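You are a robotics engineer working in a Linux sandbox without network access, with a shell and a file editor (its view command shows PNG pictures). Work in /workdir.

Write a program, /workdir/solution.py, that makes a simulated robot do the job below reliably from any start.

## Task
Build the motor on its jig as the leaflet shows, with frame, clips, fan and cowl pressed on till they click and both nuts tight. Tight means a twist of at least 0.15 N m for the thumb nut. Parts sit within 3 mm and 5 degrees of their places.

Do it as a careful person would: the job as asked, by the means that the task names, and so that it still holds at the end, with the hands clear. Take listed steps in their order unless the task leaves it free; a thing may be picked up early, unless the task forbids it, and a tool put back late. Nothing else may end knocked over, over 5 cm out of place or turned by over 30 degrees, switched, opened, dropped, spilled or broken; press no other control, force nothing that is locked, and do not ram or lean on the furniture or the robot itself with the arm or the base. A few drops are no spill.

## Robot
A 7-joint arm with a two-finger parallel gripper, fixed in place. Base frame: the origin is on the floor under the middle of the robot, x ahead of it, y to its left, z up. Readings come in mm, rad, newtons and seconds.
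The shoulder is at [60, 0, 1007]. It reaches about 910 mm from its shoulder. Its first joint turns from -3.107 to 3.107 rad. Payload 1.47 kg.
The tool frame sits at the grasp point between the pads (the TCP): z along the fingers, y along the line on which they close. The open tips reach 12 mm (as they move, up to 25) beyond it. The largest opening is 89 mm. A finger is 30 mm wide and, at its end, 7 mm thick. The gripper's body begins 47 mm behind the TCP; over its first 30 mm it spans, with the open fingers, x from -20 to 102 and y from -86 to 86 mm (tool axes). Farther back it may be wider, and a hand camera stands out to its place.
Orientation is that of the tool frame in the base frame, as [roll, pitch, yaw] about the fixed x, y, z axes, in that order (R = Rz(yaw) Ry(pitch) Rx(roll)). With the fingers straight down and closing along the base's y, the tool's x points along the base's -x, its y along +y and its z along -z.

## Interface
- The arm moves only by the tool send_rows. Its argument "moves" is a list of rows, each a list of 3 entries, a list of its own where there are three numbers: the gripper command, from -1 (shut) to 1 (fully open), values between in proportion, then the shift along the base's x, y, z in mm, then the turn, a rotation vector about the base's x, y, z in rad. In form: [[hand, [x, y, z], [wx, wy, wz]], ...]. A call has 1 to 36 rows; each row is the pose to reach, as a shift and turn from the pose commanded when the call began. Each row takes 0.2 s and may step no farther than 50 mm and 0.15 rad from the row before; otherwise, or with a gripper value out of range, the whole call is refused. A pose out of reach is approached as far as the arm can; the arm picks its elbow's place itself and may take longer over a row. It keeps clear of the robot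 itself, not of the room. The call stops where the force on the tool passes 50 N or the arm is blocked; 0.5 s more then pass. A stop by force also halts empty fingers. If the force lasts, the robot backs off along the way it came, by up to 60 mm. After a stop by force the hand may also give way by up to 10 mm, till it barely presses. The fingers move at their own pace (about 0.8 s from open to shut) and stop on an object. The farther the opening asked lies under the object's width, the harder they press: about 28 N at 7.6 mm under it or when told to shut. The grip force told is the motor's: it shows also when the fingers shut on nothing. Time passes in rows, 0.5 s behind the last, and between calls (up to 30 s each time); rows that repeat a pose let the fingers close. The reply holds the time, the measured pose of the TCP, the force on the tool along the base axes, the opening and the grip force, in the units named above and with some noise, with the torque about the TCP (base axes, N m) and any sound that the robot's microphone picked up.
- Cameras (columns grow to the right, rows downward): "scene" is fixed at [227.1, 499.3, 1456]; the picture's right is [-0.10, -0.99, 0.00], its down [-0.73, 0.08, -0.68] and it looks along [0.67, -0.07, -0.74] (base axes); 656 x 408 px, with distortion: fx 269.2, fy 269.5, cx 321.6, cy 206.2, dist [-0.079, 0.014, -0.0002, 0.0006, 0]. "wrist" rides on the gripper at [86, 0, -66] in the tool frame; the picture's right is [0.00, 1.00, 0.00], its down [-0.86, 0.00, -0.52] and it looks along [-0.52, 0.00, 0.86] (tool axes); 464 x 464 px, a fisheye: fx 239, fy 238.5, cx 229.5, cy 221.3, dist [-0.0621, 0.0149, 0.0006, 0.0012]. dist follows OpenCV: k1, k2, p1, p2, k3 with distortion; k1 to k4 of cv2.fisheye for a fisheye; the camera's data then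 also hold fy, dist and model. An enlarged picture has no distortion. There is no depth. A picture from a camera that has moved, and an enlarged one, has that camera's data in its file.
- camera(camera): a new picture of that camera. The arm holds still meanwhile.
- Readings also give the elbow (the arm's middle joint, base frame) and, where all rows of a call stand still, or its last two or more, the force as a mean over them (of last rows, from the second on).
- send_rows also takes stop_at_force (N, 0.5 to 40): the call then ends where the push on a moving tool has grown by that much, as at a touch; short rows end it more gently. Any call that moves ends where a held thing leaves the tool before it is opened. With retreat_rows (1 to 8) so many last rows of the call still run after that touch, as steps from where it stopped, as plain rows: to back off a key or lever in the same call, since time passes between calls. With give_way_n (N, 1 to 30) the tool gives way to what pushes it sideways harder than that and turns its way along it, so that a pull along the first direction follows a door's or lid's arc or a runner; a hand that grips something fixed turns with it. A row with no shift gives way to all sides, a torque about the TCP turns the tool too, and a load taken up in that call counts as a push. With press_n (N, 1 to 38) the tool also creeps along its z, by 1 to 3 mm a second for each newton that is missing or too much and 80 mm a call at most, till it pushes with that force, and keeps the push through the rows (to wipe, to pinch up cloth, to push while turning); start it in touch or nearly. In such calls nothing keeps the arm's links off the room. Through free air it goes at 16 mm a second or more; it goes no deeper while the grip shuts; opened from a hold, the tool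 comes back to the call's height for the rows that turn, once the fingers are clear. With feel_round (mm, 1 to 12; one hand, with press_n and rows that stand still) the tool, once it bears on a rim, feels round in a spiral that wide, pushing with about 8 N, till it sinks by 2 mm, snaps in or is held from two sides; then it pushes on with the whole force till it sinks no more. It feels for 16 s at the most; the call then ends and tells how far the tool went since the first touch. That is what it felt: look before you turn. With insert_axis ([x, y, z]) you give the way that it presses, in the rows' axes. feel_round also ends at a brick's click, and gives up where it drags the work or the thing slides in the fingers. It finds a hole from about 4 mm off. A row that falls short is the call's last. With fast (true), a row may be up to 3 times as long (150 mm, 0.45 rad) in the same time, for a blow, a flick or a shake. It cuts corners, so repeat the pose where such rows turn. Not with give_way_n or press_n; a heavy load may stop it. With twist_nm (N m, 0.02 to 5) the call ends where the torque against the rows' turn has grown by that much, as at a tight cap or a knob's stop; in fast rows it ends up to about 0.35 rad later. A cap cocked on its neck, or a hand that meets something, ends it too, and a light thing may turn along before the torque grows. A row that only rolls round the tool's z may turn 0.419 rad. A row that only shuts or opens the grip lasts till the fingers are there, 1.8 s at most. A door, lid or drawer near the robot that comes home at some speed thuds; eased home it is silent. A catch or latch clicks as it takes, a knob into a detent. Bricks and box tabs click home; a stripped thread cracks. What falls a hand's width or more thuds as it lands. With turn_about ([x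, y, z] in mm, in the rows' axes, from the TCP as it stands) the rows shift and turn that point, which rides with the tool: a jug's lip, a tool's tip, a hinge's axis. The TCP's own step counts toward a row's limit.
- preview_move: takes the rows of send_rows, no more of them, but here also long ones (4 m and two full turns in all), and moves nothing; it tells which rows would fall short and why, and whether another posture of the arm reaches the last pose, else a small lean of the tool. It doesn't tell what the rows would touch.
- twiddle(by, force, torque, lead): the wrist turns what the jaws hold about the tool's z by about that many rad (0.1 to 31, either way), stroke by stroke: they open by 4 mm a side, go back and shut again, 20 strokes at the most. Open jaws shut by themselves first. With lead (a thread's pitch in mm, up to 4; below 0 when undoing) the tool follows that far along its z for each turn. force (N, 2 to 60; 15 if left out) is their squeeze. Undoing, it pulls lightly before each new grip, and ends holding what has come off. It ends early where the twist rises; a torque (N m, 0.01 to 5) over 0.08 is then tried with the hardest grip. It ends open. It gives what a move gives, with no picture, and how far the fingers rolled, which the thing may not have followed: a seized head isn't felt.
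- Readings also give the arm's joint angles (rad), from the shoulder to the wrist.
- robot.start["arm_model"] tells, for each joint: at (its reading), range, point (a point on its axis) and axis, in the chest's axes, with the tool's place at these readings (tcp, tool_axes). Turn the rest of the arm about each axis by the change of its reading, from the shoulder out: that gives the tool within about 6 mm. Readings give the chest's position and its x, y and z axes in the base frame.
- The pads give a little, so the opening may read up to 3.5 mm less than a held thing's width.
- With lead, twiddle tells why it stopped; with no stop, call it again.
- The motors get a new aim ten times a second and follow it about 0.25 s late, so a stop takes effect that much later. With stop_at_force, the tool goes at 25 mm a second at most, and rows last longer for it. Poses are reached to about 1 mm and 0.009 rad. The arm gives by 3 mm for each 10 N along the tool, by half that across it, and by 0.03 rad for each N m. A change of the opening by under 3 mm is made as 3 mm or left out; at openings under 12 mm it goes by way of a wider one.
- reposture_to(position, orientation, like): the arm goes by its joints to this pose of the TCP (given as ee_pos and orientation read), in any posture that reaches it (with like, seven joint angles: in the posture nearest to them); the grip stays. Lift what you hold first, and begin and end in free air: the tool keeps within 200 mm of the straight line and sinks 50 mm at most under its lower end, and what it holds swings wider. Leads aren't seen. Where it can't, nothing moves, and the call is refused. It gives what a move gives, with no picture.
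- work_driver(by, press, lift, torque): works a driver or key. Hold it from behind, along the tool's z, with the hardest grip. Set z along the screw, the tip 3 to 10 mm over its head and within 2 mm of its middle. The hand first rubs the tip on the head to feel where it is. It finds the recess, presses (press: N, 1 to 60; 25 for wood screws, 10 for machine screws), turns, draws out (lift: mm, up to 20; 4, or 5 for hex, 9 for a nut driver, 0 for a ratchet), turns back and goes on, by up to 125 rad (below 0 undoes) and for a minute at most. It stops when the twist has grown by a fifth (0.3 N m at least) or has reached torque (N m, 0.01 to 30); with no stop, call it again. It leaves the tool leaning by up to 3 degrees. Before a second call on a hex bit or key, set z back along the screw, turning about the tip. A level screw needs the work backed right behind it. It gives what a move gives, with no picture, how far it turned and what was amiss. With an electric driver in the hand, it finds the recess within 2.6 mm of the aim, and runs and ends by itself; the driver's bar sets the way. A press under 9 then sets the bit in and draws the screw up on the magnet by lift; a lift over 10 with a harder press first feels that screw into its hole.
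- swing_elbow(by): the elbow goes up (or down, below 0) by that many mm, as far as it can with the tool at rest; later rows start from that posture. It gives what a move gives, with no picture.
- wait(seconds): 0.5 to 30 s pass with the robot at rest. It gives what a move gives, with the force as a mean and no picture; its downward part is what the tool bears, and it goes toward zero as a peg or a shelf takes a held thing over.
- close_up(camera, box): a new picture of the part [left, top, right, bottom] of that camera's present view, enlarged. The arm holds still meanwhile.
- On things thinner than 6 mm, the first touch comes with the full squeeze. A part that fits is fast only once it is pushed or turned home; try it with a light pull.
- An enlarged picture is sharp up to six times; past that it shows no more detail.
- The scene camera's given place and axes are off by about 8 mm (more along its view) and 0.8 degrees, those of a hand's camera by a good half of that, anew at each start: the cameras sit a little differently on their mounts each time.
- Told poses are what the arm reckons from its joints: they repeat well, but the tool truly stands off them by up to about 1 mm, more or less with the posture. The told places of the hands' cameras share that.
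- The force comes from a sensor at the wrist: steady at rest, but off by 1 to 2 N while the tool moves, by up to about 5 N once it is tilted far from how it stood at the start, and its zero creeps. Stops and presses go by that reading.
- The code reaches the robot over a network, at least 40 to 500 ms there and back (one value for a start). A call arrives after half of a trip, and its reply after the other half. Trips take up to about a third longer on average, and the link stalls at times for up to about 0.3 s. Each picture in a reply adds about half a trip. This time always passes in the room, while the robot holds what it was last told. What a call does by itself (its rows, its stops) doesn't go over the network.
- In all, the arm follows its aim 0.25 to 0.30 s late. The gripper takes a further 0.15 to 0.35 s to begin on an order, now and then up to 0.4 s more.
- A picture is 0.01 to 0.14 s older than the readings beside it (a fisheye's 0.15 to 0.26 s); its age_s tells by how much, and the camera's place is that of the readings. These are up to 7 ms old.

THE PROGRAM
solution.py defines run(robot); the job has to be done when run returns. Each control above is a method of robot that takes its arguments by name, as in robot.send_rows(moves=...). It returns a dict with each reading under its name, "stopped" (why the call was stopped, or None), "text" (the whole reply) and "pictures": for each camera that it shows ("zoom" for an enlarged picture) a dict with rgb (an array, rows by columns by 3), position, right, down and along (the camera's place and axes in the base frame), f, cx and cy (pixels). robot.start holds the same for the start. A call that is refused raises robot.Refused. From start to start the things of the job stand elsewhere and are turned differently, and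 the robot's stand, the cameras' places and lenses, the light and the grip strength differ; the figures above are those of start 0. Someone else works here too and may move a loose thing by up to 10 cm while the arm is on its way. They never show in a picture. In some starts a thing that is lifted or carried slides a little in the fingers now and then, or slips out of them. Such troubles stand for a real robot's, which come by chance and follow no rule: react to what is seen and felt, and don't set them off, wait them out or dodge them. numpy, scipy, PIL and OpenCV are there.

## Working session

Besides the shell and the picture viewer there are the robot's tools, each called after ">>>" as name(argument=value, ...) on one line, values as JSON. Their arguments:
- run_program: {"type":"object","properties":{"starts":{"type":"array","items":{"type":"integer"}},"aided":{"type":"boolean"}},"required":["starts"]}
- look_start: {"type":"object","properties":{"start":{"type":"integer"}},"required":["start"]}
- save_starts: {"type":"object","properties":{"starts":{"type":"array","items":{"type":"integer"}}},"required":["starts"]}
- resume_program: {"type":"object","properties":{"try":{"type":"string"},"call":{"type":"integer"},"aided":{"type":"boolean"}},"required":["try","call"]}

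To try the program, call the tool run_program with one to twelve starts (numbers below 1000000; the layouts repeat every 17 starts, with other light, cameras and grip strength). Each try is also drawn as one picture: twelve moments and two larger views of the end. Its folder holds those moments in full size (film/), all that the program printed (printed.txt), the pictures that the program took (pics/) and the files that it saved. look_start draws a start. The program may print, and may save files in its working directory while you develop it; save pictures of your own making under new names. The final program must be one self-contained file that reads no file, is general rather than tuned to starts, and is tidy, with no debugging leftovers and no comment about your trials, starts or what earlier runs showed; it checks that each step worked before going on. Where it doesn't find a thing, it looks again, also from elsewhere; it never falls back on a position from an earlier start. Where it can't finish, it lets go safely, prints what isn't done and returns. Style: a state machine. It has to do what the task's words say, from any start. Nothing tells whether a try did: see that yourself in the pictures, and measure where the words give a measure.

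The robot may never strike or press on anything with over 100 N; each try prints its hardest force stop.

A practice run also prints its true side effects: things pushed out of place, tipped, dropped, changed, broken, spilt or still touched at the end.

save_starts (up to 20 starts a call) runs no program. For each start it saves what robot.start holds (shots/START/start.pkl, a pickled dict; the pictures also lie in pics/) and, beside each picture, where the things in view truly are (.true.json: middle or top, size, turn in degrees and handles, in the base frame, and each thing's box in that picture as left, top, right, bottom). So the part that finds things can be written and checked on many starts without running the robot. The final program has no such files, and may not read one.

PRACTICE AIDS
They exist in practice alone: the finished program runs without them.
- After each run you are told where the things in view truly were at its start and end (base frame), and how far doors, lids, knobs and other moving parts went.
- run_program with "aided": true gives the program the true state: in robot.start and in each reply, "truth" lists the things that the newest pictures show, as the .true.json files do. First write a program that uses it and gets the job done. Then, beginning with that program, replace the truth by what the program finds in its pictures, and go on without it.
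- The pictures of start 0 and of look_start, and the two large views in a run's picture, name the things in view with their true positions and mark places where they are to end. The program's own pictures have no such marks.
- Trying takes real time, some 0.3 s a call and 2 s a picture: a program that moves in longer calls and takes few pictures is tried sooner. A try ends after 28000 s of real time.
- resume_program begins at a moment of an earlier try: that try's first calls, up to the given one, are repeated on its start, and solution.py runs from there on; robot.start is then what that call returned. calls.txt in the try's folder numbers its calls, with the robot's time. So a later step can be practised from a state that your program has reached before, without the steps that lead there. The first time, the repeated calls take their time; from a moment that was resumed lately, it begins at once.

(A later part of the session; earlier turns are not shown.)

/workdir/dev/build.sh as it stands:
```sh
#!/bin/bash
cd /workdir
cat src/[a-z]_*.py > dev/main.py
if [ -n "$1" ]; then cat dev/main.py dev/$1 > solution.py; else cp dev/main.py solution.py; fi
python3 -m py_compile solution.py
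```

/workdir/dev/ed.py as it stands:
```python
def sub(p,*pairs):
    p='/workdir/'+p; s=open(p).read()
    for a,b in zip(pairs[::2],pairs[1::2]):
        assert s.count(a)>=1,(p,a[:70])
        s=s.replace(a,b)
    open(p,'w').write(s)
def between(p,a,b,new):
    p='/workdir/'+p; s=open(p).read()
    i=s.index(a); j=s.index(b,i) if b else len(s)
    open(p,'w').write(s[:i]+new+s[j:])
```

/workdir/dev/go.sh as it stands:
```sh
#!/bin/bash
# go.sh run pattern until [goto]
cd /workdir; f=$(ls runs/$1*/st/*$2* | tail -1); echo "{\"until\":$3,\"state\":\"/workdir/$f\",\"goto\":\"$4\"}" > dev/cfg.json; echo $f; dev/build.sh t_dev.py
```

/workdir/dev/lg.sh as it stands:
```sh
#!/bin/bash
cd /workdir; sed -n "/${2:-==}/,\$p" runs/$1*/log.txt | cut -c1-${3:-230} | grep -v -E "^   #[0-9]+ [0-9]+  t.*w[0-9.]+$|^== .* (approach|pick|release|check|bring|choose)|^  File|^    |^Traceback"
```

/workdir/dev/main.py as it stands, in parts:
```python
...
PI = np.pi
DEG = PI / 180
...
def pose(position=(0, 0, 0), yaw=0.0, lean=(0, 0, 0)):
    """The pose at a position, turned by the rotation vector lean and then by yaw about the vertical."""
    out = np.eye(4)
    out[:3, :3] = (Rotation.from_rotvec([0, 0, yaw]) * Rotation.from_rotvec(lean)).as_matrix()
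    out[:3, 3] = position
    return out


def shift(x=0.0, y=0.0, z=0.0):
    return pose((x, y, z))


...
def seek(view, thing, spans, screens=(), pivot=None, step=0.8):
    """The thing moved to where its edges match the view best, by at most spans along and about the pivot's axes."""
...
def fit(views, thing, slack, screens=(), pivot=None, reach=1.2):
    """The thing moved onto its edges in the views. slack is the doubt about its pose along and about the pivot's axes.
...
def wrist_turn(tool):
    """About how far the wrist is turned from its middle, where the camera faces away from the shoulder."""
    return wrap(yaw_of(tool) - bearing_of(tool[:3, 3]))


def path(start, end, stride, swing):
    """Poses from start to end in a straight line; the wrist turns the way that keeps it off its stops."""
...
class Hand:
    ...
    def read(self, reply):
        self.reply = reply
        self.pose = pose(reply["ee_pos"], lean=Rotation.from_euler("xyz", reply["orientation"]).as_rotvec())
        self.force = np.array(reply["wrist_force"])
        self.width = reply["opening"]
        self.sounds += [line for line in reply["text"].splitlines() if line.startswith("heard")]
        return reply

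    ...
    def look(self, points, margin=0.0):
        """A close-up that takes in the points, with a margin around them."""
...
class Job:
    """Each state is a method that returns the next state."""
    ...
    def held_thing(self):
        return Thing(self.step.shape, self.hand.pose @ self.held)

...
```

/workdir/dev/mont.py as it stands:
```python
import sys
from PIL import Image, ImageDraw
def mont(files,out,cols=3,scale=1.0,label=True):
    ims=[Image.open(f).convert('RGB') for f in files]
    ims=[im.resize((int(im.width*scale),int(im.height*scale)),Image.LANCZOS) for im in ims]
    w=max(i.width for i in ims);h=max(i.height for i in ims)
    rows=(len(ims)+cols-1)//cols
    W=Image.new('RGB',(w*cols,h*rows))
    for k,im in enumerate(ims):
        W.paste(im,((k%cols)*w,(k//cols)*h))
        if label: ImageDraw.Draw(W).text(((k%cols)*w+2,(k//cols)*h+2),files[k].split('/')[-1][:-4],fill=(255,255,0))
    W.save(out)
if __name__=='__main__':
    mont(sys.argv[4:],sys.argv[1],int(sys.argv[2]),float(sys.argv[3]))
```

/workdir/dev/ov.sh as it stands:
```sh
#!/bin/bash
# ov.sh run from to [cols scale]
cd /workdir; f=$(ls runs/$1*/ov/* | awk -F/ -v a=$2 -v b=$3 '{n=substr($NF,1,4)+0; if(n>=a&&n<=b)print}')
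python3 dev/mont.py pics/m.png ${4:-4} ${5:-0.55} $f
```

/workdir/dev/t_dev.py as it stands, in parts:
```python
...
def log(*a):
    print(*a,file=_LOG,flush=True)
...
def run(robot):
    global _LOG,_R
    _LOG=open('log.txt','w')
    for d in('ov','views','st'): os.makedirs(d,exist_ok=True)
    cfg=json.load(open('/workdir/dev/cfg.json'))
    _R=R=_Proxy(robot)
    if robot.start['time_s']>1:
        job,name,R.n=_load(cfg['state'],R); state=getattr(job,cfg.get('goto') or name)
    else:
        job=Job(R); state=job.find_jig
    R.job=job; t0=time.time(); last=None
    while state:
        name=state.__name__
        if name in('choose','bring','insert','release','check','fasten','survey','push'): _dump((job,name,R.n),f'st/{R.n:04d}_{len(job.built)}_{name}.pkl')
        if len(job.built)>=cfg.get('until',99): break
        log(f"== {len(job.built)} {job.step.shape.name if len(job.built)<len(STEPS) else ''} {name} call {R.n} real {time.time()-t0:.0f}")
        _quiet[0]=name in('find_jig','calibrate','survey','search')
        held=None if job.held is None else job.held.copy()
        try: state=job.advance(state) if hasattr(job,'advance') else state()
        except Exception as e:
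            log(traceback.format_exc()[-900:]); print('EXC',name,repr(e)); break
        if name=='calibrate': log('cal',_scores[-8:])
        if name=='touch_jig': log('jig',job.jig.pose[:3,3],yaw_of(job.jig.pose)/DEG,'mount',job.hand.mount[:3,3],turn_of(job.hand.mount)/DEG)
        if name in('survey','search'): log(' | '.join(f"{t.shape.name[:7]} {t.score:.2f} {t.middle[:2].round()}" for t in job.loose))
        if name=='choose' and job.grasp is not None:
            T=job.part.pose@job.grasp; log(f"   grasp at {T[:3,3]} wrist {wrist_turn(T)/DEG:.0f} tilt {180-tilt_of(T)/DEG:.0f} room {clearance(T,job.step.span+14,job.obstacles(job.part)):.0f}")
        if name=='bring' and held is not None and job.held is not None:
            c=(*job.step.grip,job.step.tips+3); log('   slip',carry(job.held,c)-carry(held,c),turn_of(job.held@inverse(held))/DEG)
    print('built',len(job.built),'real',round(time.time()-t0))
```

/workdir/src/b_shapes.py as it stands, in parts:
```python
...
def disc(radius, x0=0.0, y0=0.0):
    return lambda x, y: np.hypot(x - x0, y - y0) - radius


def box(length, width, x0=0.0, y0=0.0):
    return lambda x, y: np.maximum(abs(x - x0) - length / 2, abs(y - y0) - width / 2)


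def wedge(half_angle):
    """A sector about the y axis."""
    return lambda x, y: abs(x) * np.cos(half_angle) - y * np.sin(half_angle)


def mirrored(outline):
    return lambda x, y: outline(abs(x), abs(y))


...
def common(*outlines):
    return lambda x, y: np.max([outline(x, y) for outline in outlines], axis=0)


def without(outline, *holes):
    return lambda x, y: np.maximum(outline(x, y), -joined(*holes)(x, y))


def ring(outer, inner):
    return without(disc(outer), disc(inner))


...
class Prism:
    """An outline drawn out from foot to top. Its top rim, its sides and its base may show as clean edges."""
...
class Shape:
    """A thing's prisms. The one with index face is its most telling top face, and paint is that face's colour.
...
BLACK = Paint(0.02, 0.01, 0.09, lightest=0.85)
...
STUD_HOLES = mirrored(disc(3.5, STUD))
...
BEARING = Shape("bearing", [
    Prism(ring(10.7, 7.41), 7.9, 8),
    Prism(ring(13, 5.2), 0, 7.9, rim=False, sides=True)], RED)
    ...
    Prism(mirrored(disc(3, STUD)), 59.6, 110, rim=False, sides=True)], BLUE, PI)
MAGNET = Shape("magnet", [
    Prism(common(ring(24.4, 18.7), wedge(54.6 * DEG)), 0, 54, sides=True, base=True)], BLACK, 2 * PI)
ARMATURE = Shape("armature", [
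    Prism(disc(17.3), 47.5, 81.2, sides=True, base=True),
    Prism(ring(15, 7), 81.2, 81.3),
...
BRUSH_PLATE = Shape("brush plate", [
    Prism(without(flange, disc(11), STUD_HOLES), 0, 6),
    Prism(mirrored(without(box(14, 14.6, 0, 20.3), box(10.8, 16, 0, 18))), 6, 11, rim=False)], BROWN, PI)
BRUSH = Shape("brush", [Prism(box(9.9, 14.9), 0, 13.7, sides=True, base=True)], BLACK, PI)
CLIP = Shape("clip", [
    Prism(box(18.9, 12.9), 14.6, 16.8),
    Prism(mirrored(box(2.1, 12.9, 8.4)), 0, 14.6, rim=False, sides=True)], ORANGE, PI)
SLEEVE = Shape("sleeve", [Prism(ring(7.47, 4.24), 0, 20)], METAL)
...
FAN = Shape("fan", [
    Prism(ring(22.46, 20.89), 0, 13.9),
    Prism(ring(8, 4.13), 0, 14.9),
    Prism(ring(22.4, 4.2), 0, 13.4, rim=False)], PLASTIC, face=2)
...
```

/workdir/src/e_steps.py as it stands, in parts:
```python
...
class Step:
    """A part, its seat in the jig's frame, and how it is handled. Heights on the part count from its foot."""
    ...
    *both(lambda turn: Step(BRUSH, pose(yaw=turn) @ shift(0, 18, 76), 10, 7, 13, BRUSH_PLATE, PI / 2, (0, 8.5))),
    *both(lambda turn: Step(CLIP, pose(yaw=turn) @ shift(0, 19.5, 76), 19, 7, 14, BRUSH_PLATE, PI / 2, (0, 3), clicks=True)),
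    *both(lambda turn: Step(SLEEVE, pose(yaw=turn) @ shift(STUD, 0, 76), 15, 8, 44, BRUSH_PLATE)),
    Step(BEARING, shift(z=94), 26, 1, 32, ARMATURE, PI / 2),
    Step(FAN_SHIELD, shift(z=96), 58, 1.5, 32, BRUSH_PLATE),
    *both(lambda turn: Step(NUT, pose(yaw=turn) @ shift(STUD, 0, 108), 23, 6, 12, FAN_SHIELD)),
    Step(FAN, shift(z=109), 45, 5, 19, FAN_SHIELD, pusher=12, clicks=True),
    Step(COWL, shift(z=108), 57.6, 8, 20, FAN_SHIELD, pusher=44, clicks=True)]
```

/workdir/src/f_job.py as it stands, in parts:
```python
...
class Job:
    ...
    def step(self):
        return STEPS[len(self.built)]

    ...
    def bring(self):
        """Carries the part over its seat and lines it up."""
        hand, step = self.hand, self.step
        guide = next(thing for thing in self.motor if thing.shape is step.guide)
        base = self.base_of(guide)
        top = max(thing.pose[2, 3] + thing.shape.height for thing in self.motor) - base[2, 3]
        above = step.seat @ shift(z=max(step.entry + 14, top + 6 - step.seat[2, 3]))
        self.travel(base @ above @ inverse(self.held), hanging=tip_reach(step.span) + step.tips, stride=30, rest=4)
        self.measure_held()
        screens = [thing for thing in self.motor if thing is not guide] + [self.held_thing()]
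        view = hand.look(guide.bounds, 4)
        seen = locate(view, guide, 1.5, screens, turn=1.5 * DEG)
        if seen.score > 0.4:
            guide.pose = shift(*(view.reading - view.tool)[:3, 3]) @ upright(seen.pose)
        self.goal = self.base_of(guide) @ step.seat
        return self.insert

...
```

```bash
cd /workdir/dev; python3 - <<'EOF'
from ed import *
between('src/b_shapes.py','MAGNET = Shape','ARMATURE = Shape','''MAGNET = Shape("magnet", [
    Prism(common(ring(24.05, 18.65), wedge(53.8 * DEG)), 0, 54, base=True),
    Prism(common(ring(24.45, 18.3), wedge(55.5 * DEG)), 1, 53, rim=False, sides=True)], BLACK, 2 * PI)
''')
sub('src/b_shapes.py','Prism(without(flange, disc(11), STUD_HOLES), 0, 6)','Prism(without(flange, disc(11.9), STUD_HOLES), 0, 6)',
 'Prism(box(9.9, 14.9), 0, 13.7, sides=True, base=True)','Prism(box(9.9, 14), 0, 13.7, sides=True, base=True)',
 'Prism(box(18.9, 12.9), 14.6, 16.8)','Prism(box(19.2, 13.1), 14.6, 16.9)','mirrored(box(2.1, 12.9, 8.4))','mirrored(box(2.1, 13.1, 8.5))')
sub('src/e_steps.py','shift(0, 19.5, 76)','shift(0, 20.4, 76)','Step(BEARING, shift(z=94), 26, 1, 32,','Step(BEARING, shift(z=96), 26, 1, 30,',
 'Step(FAN, shift(z=109), 45, 5, 19,','Step(FAN, shift(z=110), 45, 5, 16,')
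sub('src/f_job.py','max(step.entry + 14, top + 6','max(step.entry + 26, top + 6')
sub('dev/t_dev.py',"state=getattr(job,cfg.get('goto') or name)","state=getattr(job,cfg.get('goto') or name)\n        if os.path.exists('/workdir/dev/hook.py'): exec(open('/workdir/dev/hook.py').read())")
EOF
echo "job.built[5].pose=job.jig.pose@shift(0.8,1,-19.5)" > hook.py; ./go.sh 015 13_choose 16
```

```text
runs/015_start0/st/0279_13_choose.pkl
```

>>> resume_program(try="runs/015_start0", call=279)

```text
start 0: the program ran to its end; ended at 900 s after 60 calls; force stops 0; side effects: none; picture: runs/016_start0/film.png
truly, at the start (base frame, mm): drive end shield middle [334.0, 317.0, 752.0], turned -24.0 degrees; small ball bearing middle [765.0, 197.0, 762.0], turned -45.0 degrees; small ball bearing middle [804.0, 159.0, 762.0], turned -43.0 degrees; curved magnet middle [297.0, 513.0, 767.0], turned -61.0 degrees; curved magnet middle [380.0, 438.0, 767.0], turned 177.0 degrees; small armature middle [400.0, 520.0, 821.0], turned -45.0 degrees; brush plate middle [861.0, 101.0, 764.0], turned -45.0 degrees; small carbon brush middle [577.0, 80.0, 747.0], turned -69.0 degrees; spacer sleeve middle [763.0, -39.0, 750.0], turned -66.0 degrees; small carbon brush middle [595.0, 8.0, 747.0], turned -24.0 degrees; spacer sleeve middle [747.0, -102.0, 750.0], turned -66.0 degrees; fan end shield middle [433.0, 361.0, 748.0], turned -45.0 degrees; motor frame middle [506.0, 427.0, 795.0], turned -19.0 degrees; brush clip middle [508.0, 115.0, 748.0], turned -36.0 degrees; thumb nut middle [695.0, -2.0, 747.0], turned -30.0 degrees; brush clip middle [644.0, 37.0, 748.0], turned -32.0 degrees
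truly, at the end (base frame, mm): drive end shield middle [595.0, 254.0, 786.0], turned -45.0 degrees; small armature middle [595.0, 254.0, 827.0], turned -89.0 degrees; brush plate middle [595.0, 254.0, 850.0], turned -45.0 degrees; spacer sleeve middle [625.0, 224.0, 860.0], turned -111.0 degrees; fan end shield middle [595.0, 254.0, 878.0], turned -45.0 degrees; motor frame middle [595.0, 254.0, 839.0], turned -45.0 degrees; thumb nut middle [625.0, 224.0, 889.0], turned 154.0 degrees; thumb nut middle [828.0, -8.0, 747.0], turned -72.0 degrees; cooling fan middle [658.0, 143.0, 747.0], turned -54.0 degrees; fan cowl middle [754.0, 69.0, 752.0], turned -39.0 degrees; leaflet middle [817.0, 447.0, 873.0], turned -50.0 degrees
built 16 real 251
```

```bash
cd /workdir; dev/lg.sh 016 '== 13' 330; dev/ov.sh 016 279 400 5 0.55
```

```text
   grasp at [799.89 160.42 783.77] wrist -27 tilt 12 room 14
   fit 0281_1_bearing s0.98 n141 J[216.22  80.25 -15.29] yaw-60.2 up[0.04 0.03]
   #284 7 {'stop': 6} t619 p[212.3  78.1  10.3] F[ 0.   0.5 -0.4] w39.9
   fit 0288_2_bearing s0.99 n132 J[  0.22   2.46 151.67] yaw0.1 up[-0.24  0.64]
   fit 0289_3_armature s0.92 n224 J[  1.21   0.7  -19.51] yaw-0.0 up[-0.05 -0.07]
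   slip [ 0.54 -0.21  0.8 ] [-0.01 -0.7  -0.  ]
== 13 bearing insert call 289 real 9
   #294 10 {'stop': 5} t637 p[  2.3  -3.7 124.2] F[0.3 1.2 3.2] w25.7
   fit 0300_5_bearing s0.98 n139 J[ 1.67  0.84 97.42] yaw-0.0 up[-0.27 -0.01]
   grasp at [433.2  361.04 763.16] wrist -89 tilt 0 room 31
   fit 0302_6_fanendsh s0.79 n350 J[-189.    -37.69  -33.42] yaw0.0 up[-0.1   0.05]
   #304 8 {'stop': 6} t656 p[-189.   -37.3  -10.6] F[0.  0.9 0. ] w71.9
   fit 0308_7_fanendsh s0.62 n341 J[  1.86   1.   154.61] yaw-0.8 up[-0.08  0.25]
   fit 0308_8_fanendsh s0.64 n341 J[  1.88   0.98 154.64] yaw-0.9 up[-0.09  0.39]
   fit 0309_9_brushpla s0.87 n46 J[ 0.68  1.08 70.13] yaw-1.2 up[-0.03  0.01]
   slip [ 0.16 -0.15  0.04] [-0.12  0.2   0.04]
== 14 fan end shield insert call 309 real 28
   #312 11 {'stop': 5} t672 p[  1.4   1.  119.6] F[-0.5  0.6  2.5] w58.1
   fit 0318_1_fanendsh s0.69 n318 J[ 1.09  1.5  96.45] yaw-1.3 up[-0.09 -0.34]
   grasp at [695.52  -1.42 771.39] wrist 0 tilt 0 room 13
   fit 0320_2_thumbnut s0.92 n93 J[ 252.47 -110.8   -33.27] yaw44.8 up[0.03 0.04]
   #321 7 {'stop': 6} t687 p[ 252.4 -110.7   -2.3] F[ 0.6  1.3 -0.1] w37.6
   fit 0325_3_thumbnut s0.97 n92 J[ 43.65   0.85 146.65] yaw-0.8 up[-0.   -0.07]
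   fit 0326_4_fanendsh s0.77 n115 J[ 1.22  1.52 96.63] yaw-1.3 up[-0.12 -0.31]
   slip [ 0.01 -0.11  0.07] [ 0.13 -0.06 -0.  ]
== 15 thumb nut insert call 326 real 47
   #329 6 {'stop': 5} t701 p[ 44.6   0.5 150.8] F[-0.2  0.6 -0.3] w22.8 stopped in row 4:
== 15 thumb nut fasten call 329 real 50
   #330 twiddle {'by': 25, 'forc': 20, 'torq': 0.25, 'lead': 1.0} t763 p[ 43.9  -0.7 148.7] F[ 0.   0.9 -0.5] w34.6 fingers rolled: 17.453 strokes: 7
   #331 twiddle {'by': 25, 'forc': 20, 'torq': 0.25, 'lead': 1.0} t823 p[ 44.   -1.1 146.4] F[-0.1  1.  -0.2] w34.6 fingers rolled: 15.708 strokes: 6
   #332 twiddle {'by': 25, 'forc': 20, 'torq': 0.25, 'lead': 1.0} t876 p[ 43.6  -0.5 145.5] F[ 0.3  0.9 -0.3] w34.6 fingers rolled: 7.034 strokes: 6 stopped: the twist at the wrist rose to the torque asked for
   #333 twiddle {'by': 25, 'forc': 20, 'torq': 0.25, 'lead': 1.0} t891 p[ 44.2  -0.5 146. ] F[ 0.   1.1 -0.2] w34.3 fingers rolled: 0.367 strokes: 2 stopped: the twist at the wrist rose to the torque asked for
   fit 0339_6_thumbnut s0.65 n93 J[ 43.23   0.44 108.48] yaw-1.3 up[0.36 0.13]
```

View /workdir/pics/m.png

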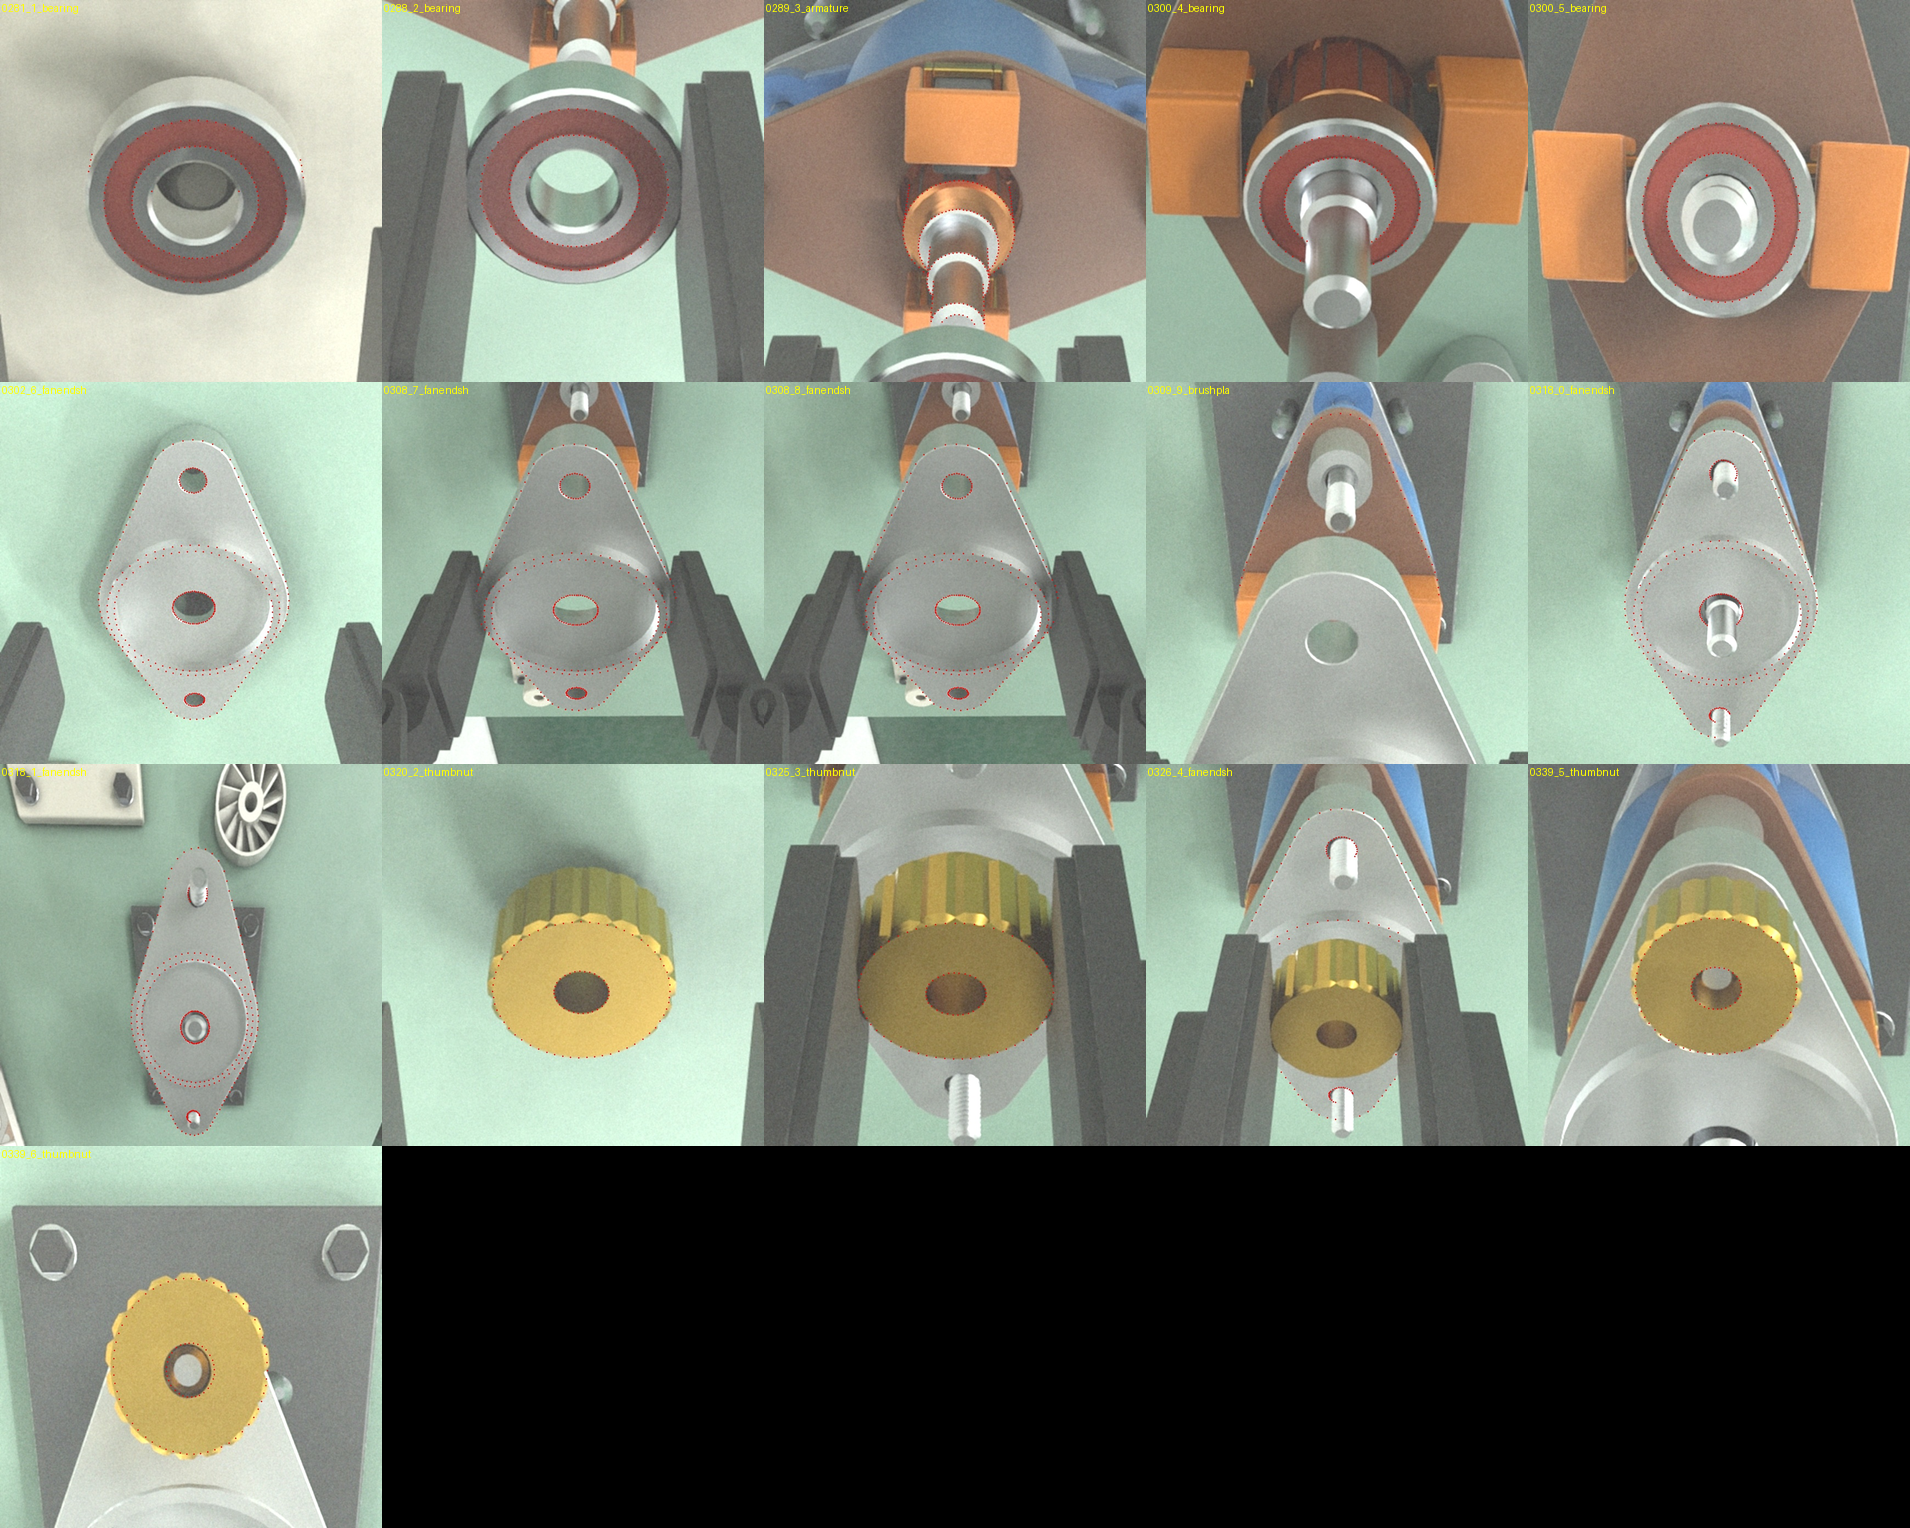

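```bash
cd /workdir/dev; cat > hook.py <<'EOF'
def fasten(self):
    hand=self.hand
    thing=self.held_thing()
    for i in range(8):
        r=hand.read(hand.robot.twiddle(by=10, force=20, torque=0.25, lead=1.5)); hand.aim=hand.pose.copy()
        log(r['moment'], wrist_turn(hand.pose)/DEG, r['joint angles'][-1], [k for k in r if k not in('text','pictures')] if i==0 else '')
        v=hand.look(thing.bounds,8)
        thing=fit([v],seek(v,thing,(0.8,0.8,5,0,0,0),step=0.4),(0.3,0.3,3,0.01,0.01,1e-5))
        if 'twist' in r['text']: break
    return self.release
Job.fasten=fasten
EOF
./go.sh 016 16_choose 19
```

```text
runs/016_start0/st/0339_16_choose.pkl
```

>>> resume_program(try="runs/016_start0", call=339)

```text
start 0: the program ran to its end; ended at 729 s after 6 calls; force stops 1, the hardest at 60 N; side effects: mo cowl is still touched; picture: runs/017_start0/film.png
truly, at the start (base frame, mm): drive end shield middle [334.0, 317.0, 752.0], turned -24.0 degrees; small ball bearing middle [765.0, 197.0, 762.0], turned -45.0 degrees; small ball bearing middle [804.0, 159.0, 762.0], turned -43.0 degrees; curved magnet middle [297.0, 513.0, 767.0], turned -61.0 degrees; curved magnet middle [380.0, 438.0, 767.0], turned 177.0 degrees; small armature middle [400.0, 520.0, 821.0], turned -45.0 degrees; brush plate middle [861.0, 101.0, 764.0], turned -45.0 degrees; small carbon brush middle [577.0, 80.0, 747.0], turned -69.0 degrees; spacer sleeve middle [763.0, -39.0, 750.0], turned -66.0 degrees; small carbon brush middle [595.0, 8.0, 747.0], turned -24.0 degrees; spacer sleeve middle [747.0, -102.0, 750.0], turned -66.0 degrees; fan end shield middle [433.0, 361.0, 748.0], turned -45.0 degrees; motor frame middle [506.0, 427.0, 795.0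], turned -19.0 degrees; brush clip middle [508.0, 115.0, 748.0], turned -36.0 degrees; thumb nut middle [695.0, -2.0, 747.0], turned -30.0 degrees; brush clip middle [644.0, 37.0, 748.0], turned -32.0 degrees
truly, at the end (base frame, mm): drive end shield middle [595.0, 254.0, 786.0], turned -46.0 degrees; small ball bearing middle [596.0, 254.0, 874.0], turned 18.0 degrees; small armature middle [595.0, 254.0, 827.0], turned -91.0 degrees; brush plate middle [596.0, 254.0, 850.0], turned -46.0 degrees; spacer sleeve middle [625.0, 223.0, 860.0], turned -112.0 degrees; spacer sleeve middle [566.0, 286.0, 860.0], turned -37.0 degrees; fan end shield middle [436.0, 362.0, 748.0], turned -45.0 degrees; motor frame middle [595.0, 254.0, 839.0], turned -46.0 degrees; brush clip middle [610.0, 268.0, 859.0], turned -47.0 degrees; thumb nut middle [695.0, -2.0, 747.0], turned -30.0 degrees; brush clip middle [581.0, 240.0, 859.0], turned -47.0 degrees; thumb nut middle [828.0, -8.0, 747.0], turned -72.0 degrees; cooling fan middle [663.0, 142.0, 747.0], turned -55.0 degrees; fan cowl middle [811.0, 41.0, 752.0], turned -32.0 degrees; blue plug middle [943.0, -117.0, 747.0], turned 45.0 degrees; red plug middle [909.0, -151.0, 747.0], turned 45.0 degrees
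EXC pick Trouble('the fingers met something on their way to the thumb nut')
built 16 real 6
```

```bash
cd /workdir; dev/lg.sh 017 '== 16' 400; dev/ov.sh 017 279 500 6 0.45
```

```text
   grasp at [824.23  -5.67 770.92] wrist -15 tilt 12 room 38
   #340 18  t721 p[155.1 -61.7   7.2] F[-0.4  0.6  2.9] w37.3 stops so far: 1, the hardest at 60 N
   fit 0341_1_thumbnut s0.61 n23 J[348.86 -20.13 -33.33] yaw-150.2 up[0.04 0.03]
   #342 7  t723 p[266.1 -39.8  15.2] F[-1.1  1.4  3.8] w37.6 stops so far: 1, the hardest at 60 N
   #343 6  t725 p[310.7 -31.1  17.1] F[-0.7  1.   2.6] w37.3 stops so far: 1, the hardest at 60 N
   #344 5  t727 p[328.2 -26.8  17.4] F[0.4 1.  0.2] w37.3 stops so far: 1, the hardest at 60 N
   #345 8 {'stop': 6} t728 p[329.7 -26.2  17.5] F[1.1 0.6 1.7] w37.3 stops so far: 1, the hardest at 60 N stopped in row 3:
<run_path>.Trouble: the fingers met something on their way to the thumb nut
```

View /workdir/pics/m.png

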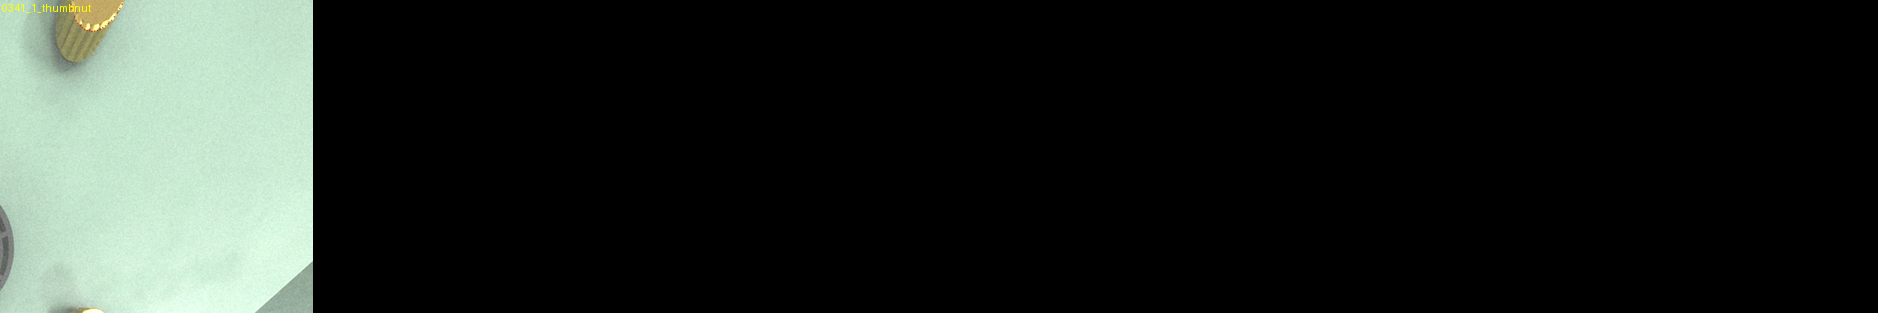

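```bash
cd /workdir; wc -l runs/016*/calls.txt runs/017*/calls.txt; sed -n '277,283p;300,308p;336,345p' runs/016*/calls.txt | cut -c1-150; echo; sed -n '277,283p;300,308p;336,346p' runs/017*/calls.txt | cut -c1-150
```

```text
  339 runs/016_start0/calls.txt
  345 runs/017_start0/calls.txt
  684 total
277 605.3 s close_up
278 607.7 s send_rows
279 608.0 s close_up
280 612.4 s send_rows
281 612.6 s close_up
282 614.6 s send_rows
283 616.5 s send_rows
300 647.8 s close_up
301 651.3 s send_rows
302 651.6 s close_up
303 653.6 s send_rows
304 656.0 s send_rows
305 658.3 s send_rows
306 659.8 s send_rows
307 664.1 s send_rows
308 664.4 s close_up
336 896.5 s send_rows
337 896.8 s close_up
338 899.1 s send_rows
339 899.3 s close_up

277 605.3 s close_up
278 607.7 s send_rows
279 608.0 s close_up
280 612.4 s send_rows
281 612.6 s close_up
282 614.6 s send_rows
283 616.5 s send_rows
300 647.8 s close_up
301 651.3 s send_rows
302 651.6 s close_up
303 653.6 s send_rows
304 656.0 s send_rows
305 657.8 s send_rows
306 659.2 s send_rows
307 660.9 s send_rows
308 661.2 s close_up
336 712.0 s send_rows
337 712.3 s close_up
338 714.7 s send_rows
339 714.9 s close_up
340 720.6 s send_rows
341 720.8 s close_up
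342 723.2 s send_rows
343 725.3 s send_rows
344 727.1 s send_rows
345 728.4 s send_rows
```

```bash
cd /workdir/dev; echo "job.built[5].pose=job.jig.pose@shift(0.8,1,-19.5)" >> hook.py; python3 - <<'EOF'
from ed import *
sub('dev/t_dev.py',"        if os.path.exists('/workdir/dev/hook.py')","        if np.linalg.norm(job.hand.position-robot.start['ee_pos'])>3: print('REPLAY DIFFERS'); return\n        if os.path.exists('/workdir/dev/hook.py')")
EOF
./go.sh 015 13_choose 19
```

```text
runs/015_start0/st/0279_13_choose.pkl
```

>>> resume_program(try="runs/015_start0", call=279)

```text
start 0: the program ran to its end; ended at 608 s after 0 calls; force stops 0; side effects: none; picture: runs/018_start0/film.png
truly, at the start (base frame, mm): drive end shield middle [334.0, 317.0, 752.0], turned -24.0 degrees; small ball bearing middle [765.0, 197.0, 762.0], turned -45.0 degrees; small ball bearing middle [804.0, 159.0, 762.0], turned -43.0 degrees; curved magnet middle [297.0, 513.0, 767.0], turned -61.0 degrees; curved magnet middle [380.0, 438.0, 767.0], turned 177.0 degrees; small armature middle [400.0, 520.0, 821.0], turned -45.0 degrees; brush plate middle [861.0, 101.0, 764.0], turned -45.0 degrees; small carbon brush middle [577.0, 80.0, 747.0], turned -69.0 degrees; spacer sleeve middle [763.0, -39.0, 750.0], turned -66.0 degrees; small carbon brush middle [595.0, 8.0, 747.0], turned -24.0 degrees; spacer sleeve middle [747.0, -102.0, 750.0], turned -66.0 degrees; fan end shield middle [433.0, 361.0, 748.0], turned -45.0 degrees; motor frame middle [506.0, 427.0, 795.0], turned -19.0 degrees; brush clip middle [508.0, 115.0, 748.0], turned -36.0 degrees; thumb nut middle [695.0, -2.0, 747.0], turned -30.0 degrees; brush clip middle [644.0, 37.0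, 748.0], turned -32.0 degrees
truly, at the end (base frame, mm): drive end shield middle [595.0, 254.0, 786.0], turned -46.0 degrees; small armature middle [595.0, 254.0, 827.0], turned -91.0 degrees; brush plate middle [596.0, 254.0, 850.0], turned -46.0 degrees; small carbon brush middle [609.0, 267.0, 857.0], turned -46.0 degrees; spacer sleeve middle [625.0, 223.0, 860.0], turned -112.0 degrees; small carbon brush middle [583.0, 242.0, 857.0], turned -45.0 degrees; spacer sleeve middle [566.0, 286.0, 860.0], turned -37.0 degrees; fan end shield middle [433.0, 361.0, 748.0], turned -45.0 degrees; motor frame middle [595.0, 254.0, 839.0], turned -46.0 degrees; brush clip middle [610.0, 268.0, 859.0], turned -47.0 degrees; brush clip middle [581.0, 240.0, 859.0], turned -47.0 degrees; cooling fan middle [658.0, 143.0, 747.0], turned -54.0 degrees; leaflet middle [817.0, 447.0, 873.0], turned -50.0 degrees
REPLAY DIFFERS
```

```bash
cd /workdir; dev/lg.sh 018 '== 14' 300
```

```text
(no output)
```

```bash
cd /workdir/dev; python3 - <<'EOF'
from ed import *
sub('dev/t_dev.py',"        if np.linalg.norm(job.hand.position-robot.start['ee_pos'])>3: print('REPLAY DIFFERS'); return\n","        print('replay off by',job.hand.position-robot.start['ee_pos']); job.hand.read(robot.start); job.hand.aim=job.hand.pose.copy()\n")
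EOF
./go.sh 015 13_choose 19
```

```text
runs/015_start0/st/0279_13_choose.pkl
```

>>> resume_program(try="runs/015_start0", call=279)

```text
start 0: the program ran to its end; ended at 974 s after 98 calls; force stops 0; side effects: none; picture: runs/019_start0/film.png
truly, at the start (base frame, mm): drive end shield middle [334.0, 317.0, 752.0], turned -24.0 degrees; small ball bearing middle [765.0, 197.0, 762.0], turned -45.0 degrees; small ball bearing middle [804.0, 159.0, 762.0], turned -43.0 degrees; curved magnet middle [297.0, 513.0, 767.0], turned -61.0 degrees; curved magnet middle [380.0, 438.0, 767.0], turned 177.0 degrees; small armature middle [400.0, 520.0, 821.0], turned -45.0 degrees; brush plate middle [861.0, 101.0, 764.0], turned -45.0 degrees; small carbon brush middle [577.0, 80.0, 747.0], turned -69.0 degrees; spacer sleeve middle [763.0, -39.0, 750.0], turned -66.0 degrees; small carbon brush middle [595.0, 8.0, 747.0], turned -24.0 degrees; spacer sleeve middle [747.0, -102.0, 750.0], turned -66.0 degrees; fan end shield middle [433.0, 361.0, 748.0], turned -45.0 degrees; motor frame middle [506.0, 427.0, 795.0], turned -19.0 degrees; brush clip middle [508.0, 115.0, 748.0], turned -36.0 degrees; thumb nut middle [695.0, -2.0, 747.0], turned -30.0 degrees; brush clip middle [644.0, 37.0, 748.0], turned -32.0 degrees
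truly, at the end (base frame, mm): drive end shield middle [595.0, 254.0, 786.0], turned -46.0 degrees; small armature middle [595.0, 254.0, 827.0], turned -91.0 degrees; brush plate middle [596.0, 254.0, 850.0], turned -46.0 degrees; spacer sleeve middle [625.0, 223.0, 860.0], turned -112.0 degrees; fan end shield middle [596.0, 254.0, 878.0], turned -46.0 degrees; motor frame middle [595.0, 254.0, 839.0], turned -46.0 degrees; brush clip middle [610.0, 268.0, 859.0], turned -47.0 degrees; thumb nut middle [625.0, 223.0, 889.0], turned 155.0 degrees; thumb nut middle [566.0, 285.0, 895.0], turned 119.0 degrees; cooling fan middle [658.0, 141.0, 747.0], turned -63.0 degrees; fan cowl middle [754.0, 69.0, 752.0], turned -39.0 degrees; leaflet middle [817.0, 447.0, 873.0], turned -50.0 degrees
replay off by [ 3.6 -2.1  4. ]
EXC bring Trouble('the arm was held up on its way')
built 17 real 337
```

```bash
cd /workdir; dev/lg.sh 019 '== 14' 300
```

```text
   grasp at [433.2  361.04 763.16] wrist -89 tilt 0 room 31
   fit 0298_6_fanendsh s0.78 n350 J[-188.98  -37.77  -33.27] yaw0.1 up[-0.07  0.04]
   #299 8 {'stop': 6} t648 p[-188.7  -37.5  -10.6] F[ 0.1  0.9 -0.1] w71.9
   fit 0303_7_fanendsh s0.63 n341 J[  1.85   1.67 153.61] yaw-1.2 up[-0.43 -0.01]
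   fit 0303_8_fanendsh s0.65 n341 J[  1.75   1.65 153.5 ] yaw-1.2 up[-0.37  0.05]
   fit 0304_9_brushpla s0.85 n46 J[ 0.78  1.11 70.1 ] yaw-1.3 up[-0.02  0.01]
   slip [ 0.33 -0.2   0.19] [-0.04  0.14  0.09]
== 14 fan end shield insert call 304 real 24
   #306 11 {'stop': 5} t661 p[  1.2   0.7 119.7] F[0.2 0.8 0.1] w58.1 stopped in row 11
   fit 0312_1_fanendsh s0.73 n318 J[ 1.08  1.24 96.56] yaw-1.1 up[-0.1   0.02]
   grasp at [695.52  -1.42 771.39] wrist 0 tilt 0 room 13
   fit 0314_2_thumbnut s0.97 n93 J[ 252.7  -110.79  -33.34] yaw44.8 up[0.01 0.02]
   #315 7 {'stop': 6} t677 p[ 252.8 -110.1   -2.3] F[ 0.3  0.9 -0.1] w37.6
   fit 0319_3_thumbnut s0.99 n93 J[ 44.48   1.48 146.64] yaw-0.9 up[-0.19 -0.17]
   fit 0320_4_fanendsh s0.81 n106 J[ 0.99  1.21 96.57] yaw-1.1 up[-0.16  0.06]
   slip [ 0.08 -0.02  0.05] [0.17 0.07 0.  ]
== 15 thumb nut insert call 320 real 39
   #324 6 {'stop': 5} t693 p[ 45.    0.3 149.2] F[-1.8  0.2 -1.3] w22.8 stopped in row 4:
== 15 thumb nut fasten call 324 real 43
   #325 twiddle {'by': 10, 'forc': 20, 'torq': 0.25, 'lead': 1.5} t732 p[ 44.3  -0.2 149.8] F[ 0.   0.8 -0.3] w34.6 fingers rolled: 10.001 strokes: 5
[-0.1, 0.0, 0.0] -101.14719446442825 1.716 ['stopped', 'time_s', 'ee_pos', 'orientation', 'wrist_force', 'mean force', 'moment', 'opening', 'grasp_force', 'joint angles', 'elbow', 'chest position', 'chest axes', 'fingers rolled', 'strokes']
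   fit 0326_5_thumbnut s0.97 n93 J[ 44.04  -0.14 112.91] yaw-0.9 up[ 0.21 -0.16]
   #327 twiddle {'by': 10, 'forc': 20, 'torq': 0.25, 'lead': 1.5} t772 p[ 44.6  -1.3 147.7] F[-0.1  0.6 -0.3] w34.6 fingers rolled: 10.001 strokes: 4
[-0.09, 0.0, -0.01] -134.19371660679644 2.264 
   fit 0328_6_thumbnut s0.94 n93 J[ 44.34  -0.02 111.59] yaw-0.9 up[ 0.18 -0.15]
   #329 twiddle {'by': 10, 'forc': 20, 'torq': 0.25, 'lead': 1.5} t820 p[ 44.8  -0.6 146.1] F[-0.5  0.9  0.1] w34.6 fingers rolled: 10.001 strokes: 5
[-0.12, -0.06, -0.01] 12.583706513437175 -0.173 
   fit 0330_7_thumbnut s1.00 n93 J[ 44.16  -0.03 110.27] yaw-0.9 up[-0.01 -0.21]
   #331 twiddle {'by': 10, 'forc': 20, 'torq': 0.25, 'lead': 1.5} t878 p[ 44.7  -0.8 145. ] F[ 0.2  1.3 -0.5] w34.6 fingers rolled: 9.739 strokes: 7 stopped: the twist at the wrist rose to the torque asked for
[-0.18, 0.04, 0.0] -36.28773415452031 0.637 
   fit 0332_8_thumbnut s0.97 n93 J[ 44.22  -0.12 108.79] yaw-0.9 up[0.01 0.01]
   fit 0338_0_thumbnut s0.94 n93 J[ 43.86  -0.27 108.43] yaw-1.1 up[0.33 0.31]
   grasp at [824.23  -5.67 770.92] wrist -15 tilt 12 room 38
   fit 0340_1_thumbnut s0.92 n93 J[351.04 -20.09 -33.43] yaw-150.2 up[0.02 0.  ]
   #342 7 {'stop': 6} t896 p[347.7 -22.1  -3.1] F[0.1 1.1 0. ] w37.0
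   fit 0346_2_thumbnut s0.91 n87 J[-41.52   1.59 146.87] yaw178.8 up[ 0.03 -0.02]
   fit 0347_3_fanendsh s0.71 n282 J[ 1.16  1.21 96.71] yaw-1.4 up[-0.07  0.04]
   slip [-0.12 -0.11 -0.05] [ 0.02 -0.03  0.  ]
== 16 thumb nut insert call 347 real 268
   #349 6 {'stop': 5} t910 p[-45.5   2.6 149.9] F[-1.   0.7  0.4] w22.4 stopped in row 4:
== 16 thumb nut fasten call 349 real 270
   #350 twiddle {'by': 10, 'forc': 20, 'torq': 0.25, 'lead': 1.5} t930 p[-51.2   4.  154.4] F[0.6 1.4 0.9] w0.0 fingers rolled: 1.92 strokes: 2 stopped: the grip shut on nothing
[-0.18, 0.08, -0.05] -6.393044921344185 0.201 ['stopped', 'time_s', 'ee_pos', 'orientation', 'wrist_force', 'mean force', 'moment', 'opening', 'grasp_force', 'joint angles', 'elbow', 'chest position', 'chest axes', 'fingers rolled', 'strokes']
   fit 0351_4_thumbnut s0.64 n11 J[-41.6    3.02 116.85] yaw178.8 up[ 0.02 -0.  ]
   #352 twiddle {'by': 10, 'forc': 20, 'torq': 0.25, 'lead': 1.5} t933 p[-51.2   4.1 154.4] F[0.3 1.4 0. ] w0.0 fingers rolled: 0.0 strokes: 0 stopped: the jaws are shut, and hold nothing
[-0.2, 0.08, -0.04] -6.3965632080009796 0.201 
   fit 0353_5_thumbnut s0.92 n13 J[-41.32   3.01 114.8 ] yaw178.8 up[0.02 0.02]
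   #354 twiddle {'by': 10, 'forc': 20, 'torq': 0.25, 'lead': 1.5} t936 p[-51.2   4.1 154.4] F[ 0.4  1.5 -0.1] w0.0 fingers rolled: 0.0 strokes: 0 stopped: the jaws are shut, and hold nothing
[-0.21, 0.09, -0.05] -6.3965632080009796 0.201 
   fit 0355_6_thumbnut s0.92 n13 J[-41.32   3.42 115.24] yaw178.8 up[0.02 0.02]
   #356 twiddle {'by': 10, 'forc': 20, 'torq': 0.25, 'lead': 1.5} t938 p[-51.2   4.1 154.4] F[ 0.1  1.3 -0.2] w0.0 fingers rolled: 0.0 strokes: 0 stopped: the jaws are shut, and hold nothing
[-0.19, 0.05, -0.04] -6.3965632080009796 0.201 
   fit 0357_7_thumbnut s0.92 n13 J[-41.31   3.42 115.27] yaw178.8 up[0.03 0.05]
   #358 twiddle {'by': 10, 'forc': 20, 'torq': 0.25, 'lead': 1.5} t941 p[-51.2   4.1 154.4] F[0.5 1.3 0.1] w0.0 fingers rolled: 0.0 strokes: 0 stopped: the jaws are shut, and hold nothing
[-0.2, 0.09, -0.05] -6.3965632080009796 0.201 
   fit 0359_8_thumbnut s0.92 n12 J[-41.29   3.8  115.88] yaw178.8 up[0.02 0.2 ]
   #360 twiddle {'by': 10, 'forc': 20, 'torq': 0.25, 'lead': 1.5} t944 p[-51.2   4.1 154.4] F[ 0.2  1.3 -0.1] w0.0 fingers rolled: 0.0 strokes: 0 stopped: the jaws are shut, and hold nothing
[-0.2, 0.06, -0.05] -6.3965632080009796 0.201 
   fit 0361_9_thumbnut s0.92 n12 J[-41.28   3.79 115.91] yaw178.8 up[0.03 0.31]
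   #362 twiddle {'by': 10, 'forc': 20, 'torq': 0.25, 'lead': 1.5} t946 p[-51.2   4.1 154.4] F[ 0.3  1.2 -0.2] w0.0 fingers rolled: 0.0 strokes: 0 stopped: the jaws are shut, and hold nothing
[-0.18, 0.07, -0.04] -6.3965632080009796 0.201 
   fit 0363_0_thumbnut s0.92 n12 J[-41.29   3.78 115.96] yaw178.8 up[0.01 0.46]
   #364 twiddle {'by': 10, 'forc': 20, 'torq': 0.25, 'lead': 1.5} t949 p[-51.2   4.1 154.4] F[0.3 1.2 0. ] w0.0 fingers rolled: 0.0 strokes: 0 stopped: the jaws are shut, and hold nothing
[-0.18, 0.07, -0.04] -6.3965632080009796 0.201 
   fit 0365_1_thumbnut s0.92 n12 J[-41.31   3.36 115.54] yaw178.8 up[-0.01  0.61]
   fit 0371_3_thumbnut s0.92 n93 J[-42.31   1.84 114.21] yaw178.6 up[0.55 0.29]
   grasp at [658.16 143.64 768.71] wrist -29 tilt 0 room 2
   fit 0373_4_fan s0.98 n245 J[123.79 -33.83 -33.46] yaw29.8 up[-0.    0.02]
   #374 7 {'stop': 6} t967 p[123.7 -33.5  -5.1] F[ 0.   1.2 -0.1] w58.7
   #377 16  t974 p[102.  -27.3 180.3] F[ 0.   1.1 -0.2] w0.0 heard: thud stopped in row 7: the held thing left the tool; the commanded pose is now the measured one
<run_path>.Trouble: the arm was held up on its way
```

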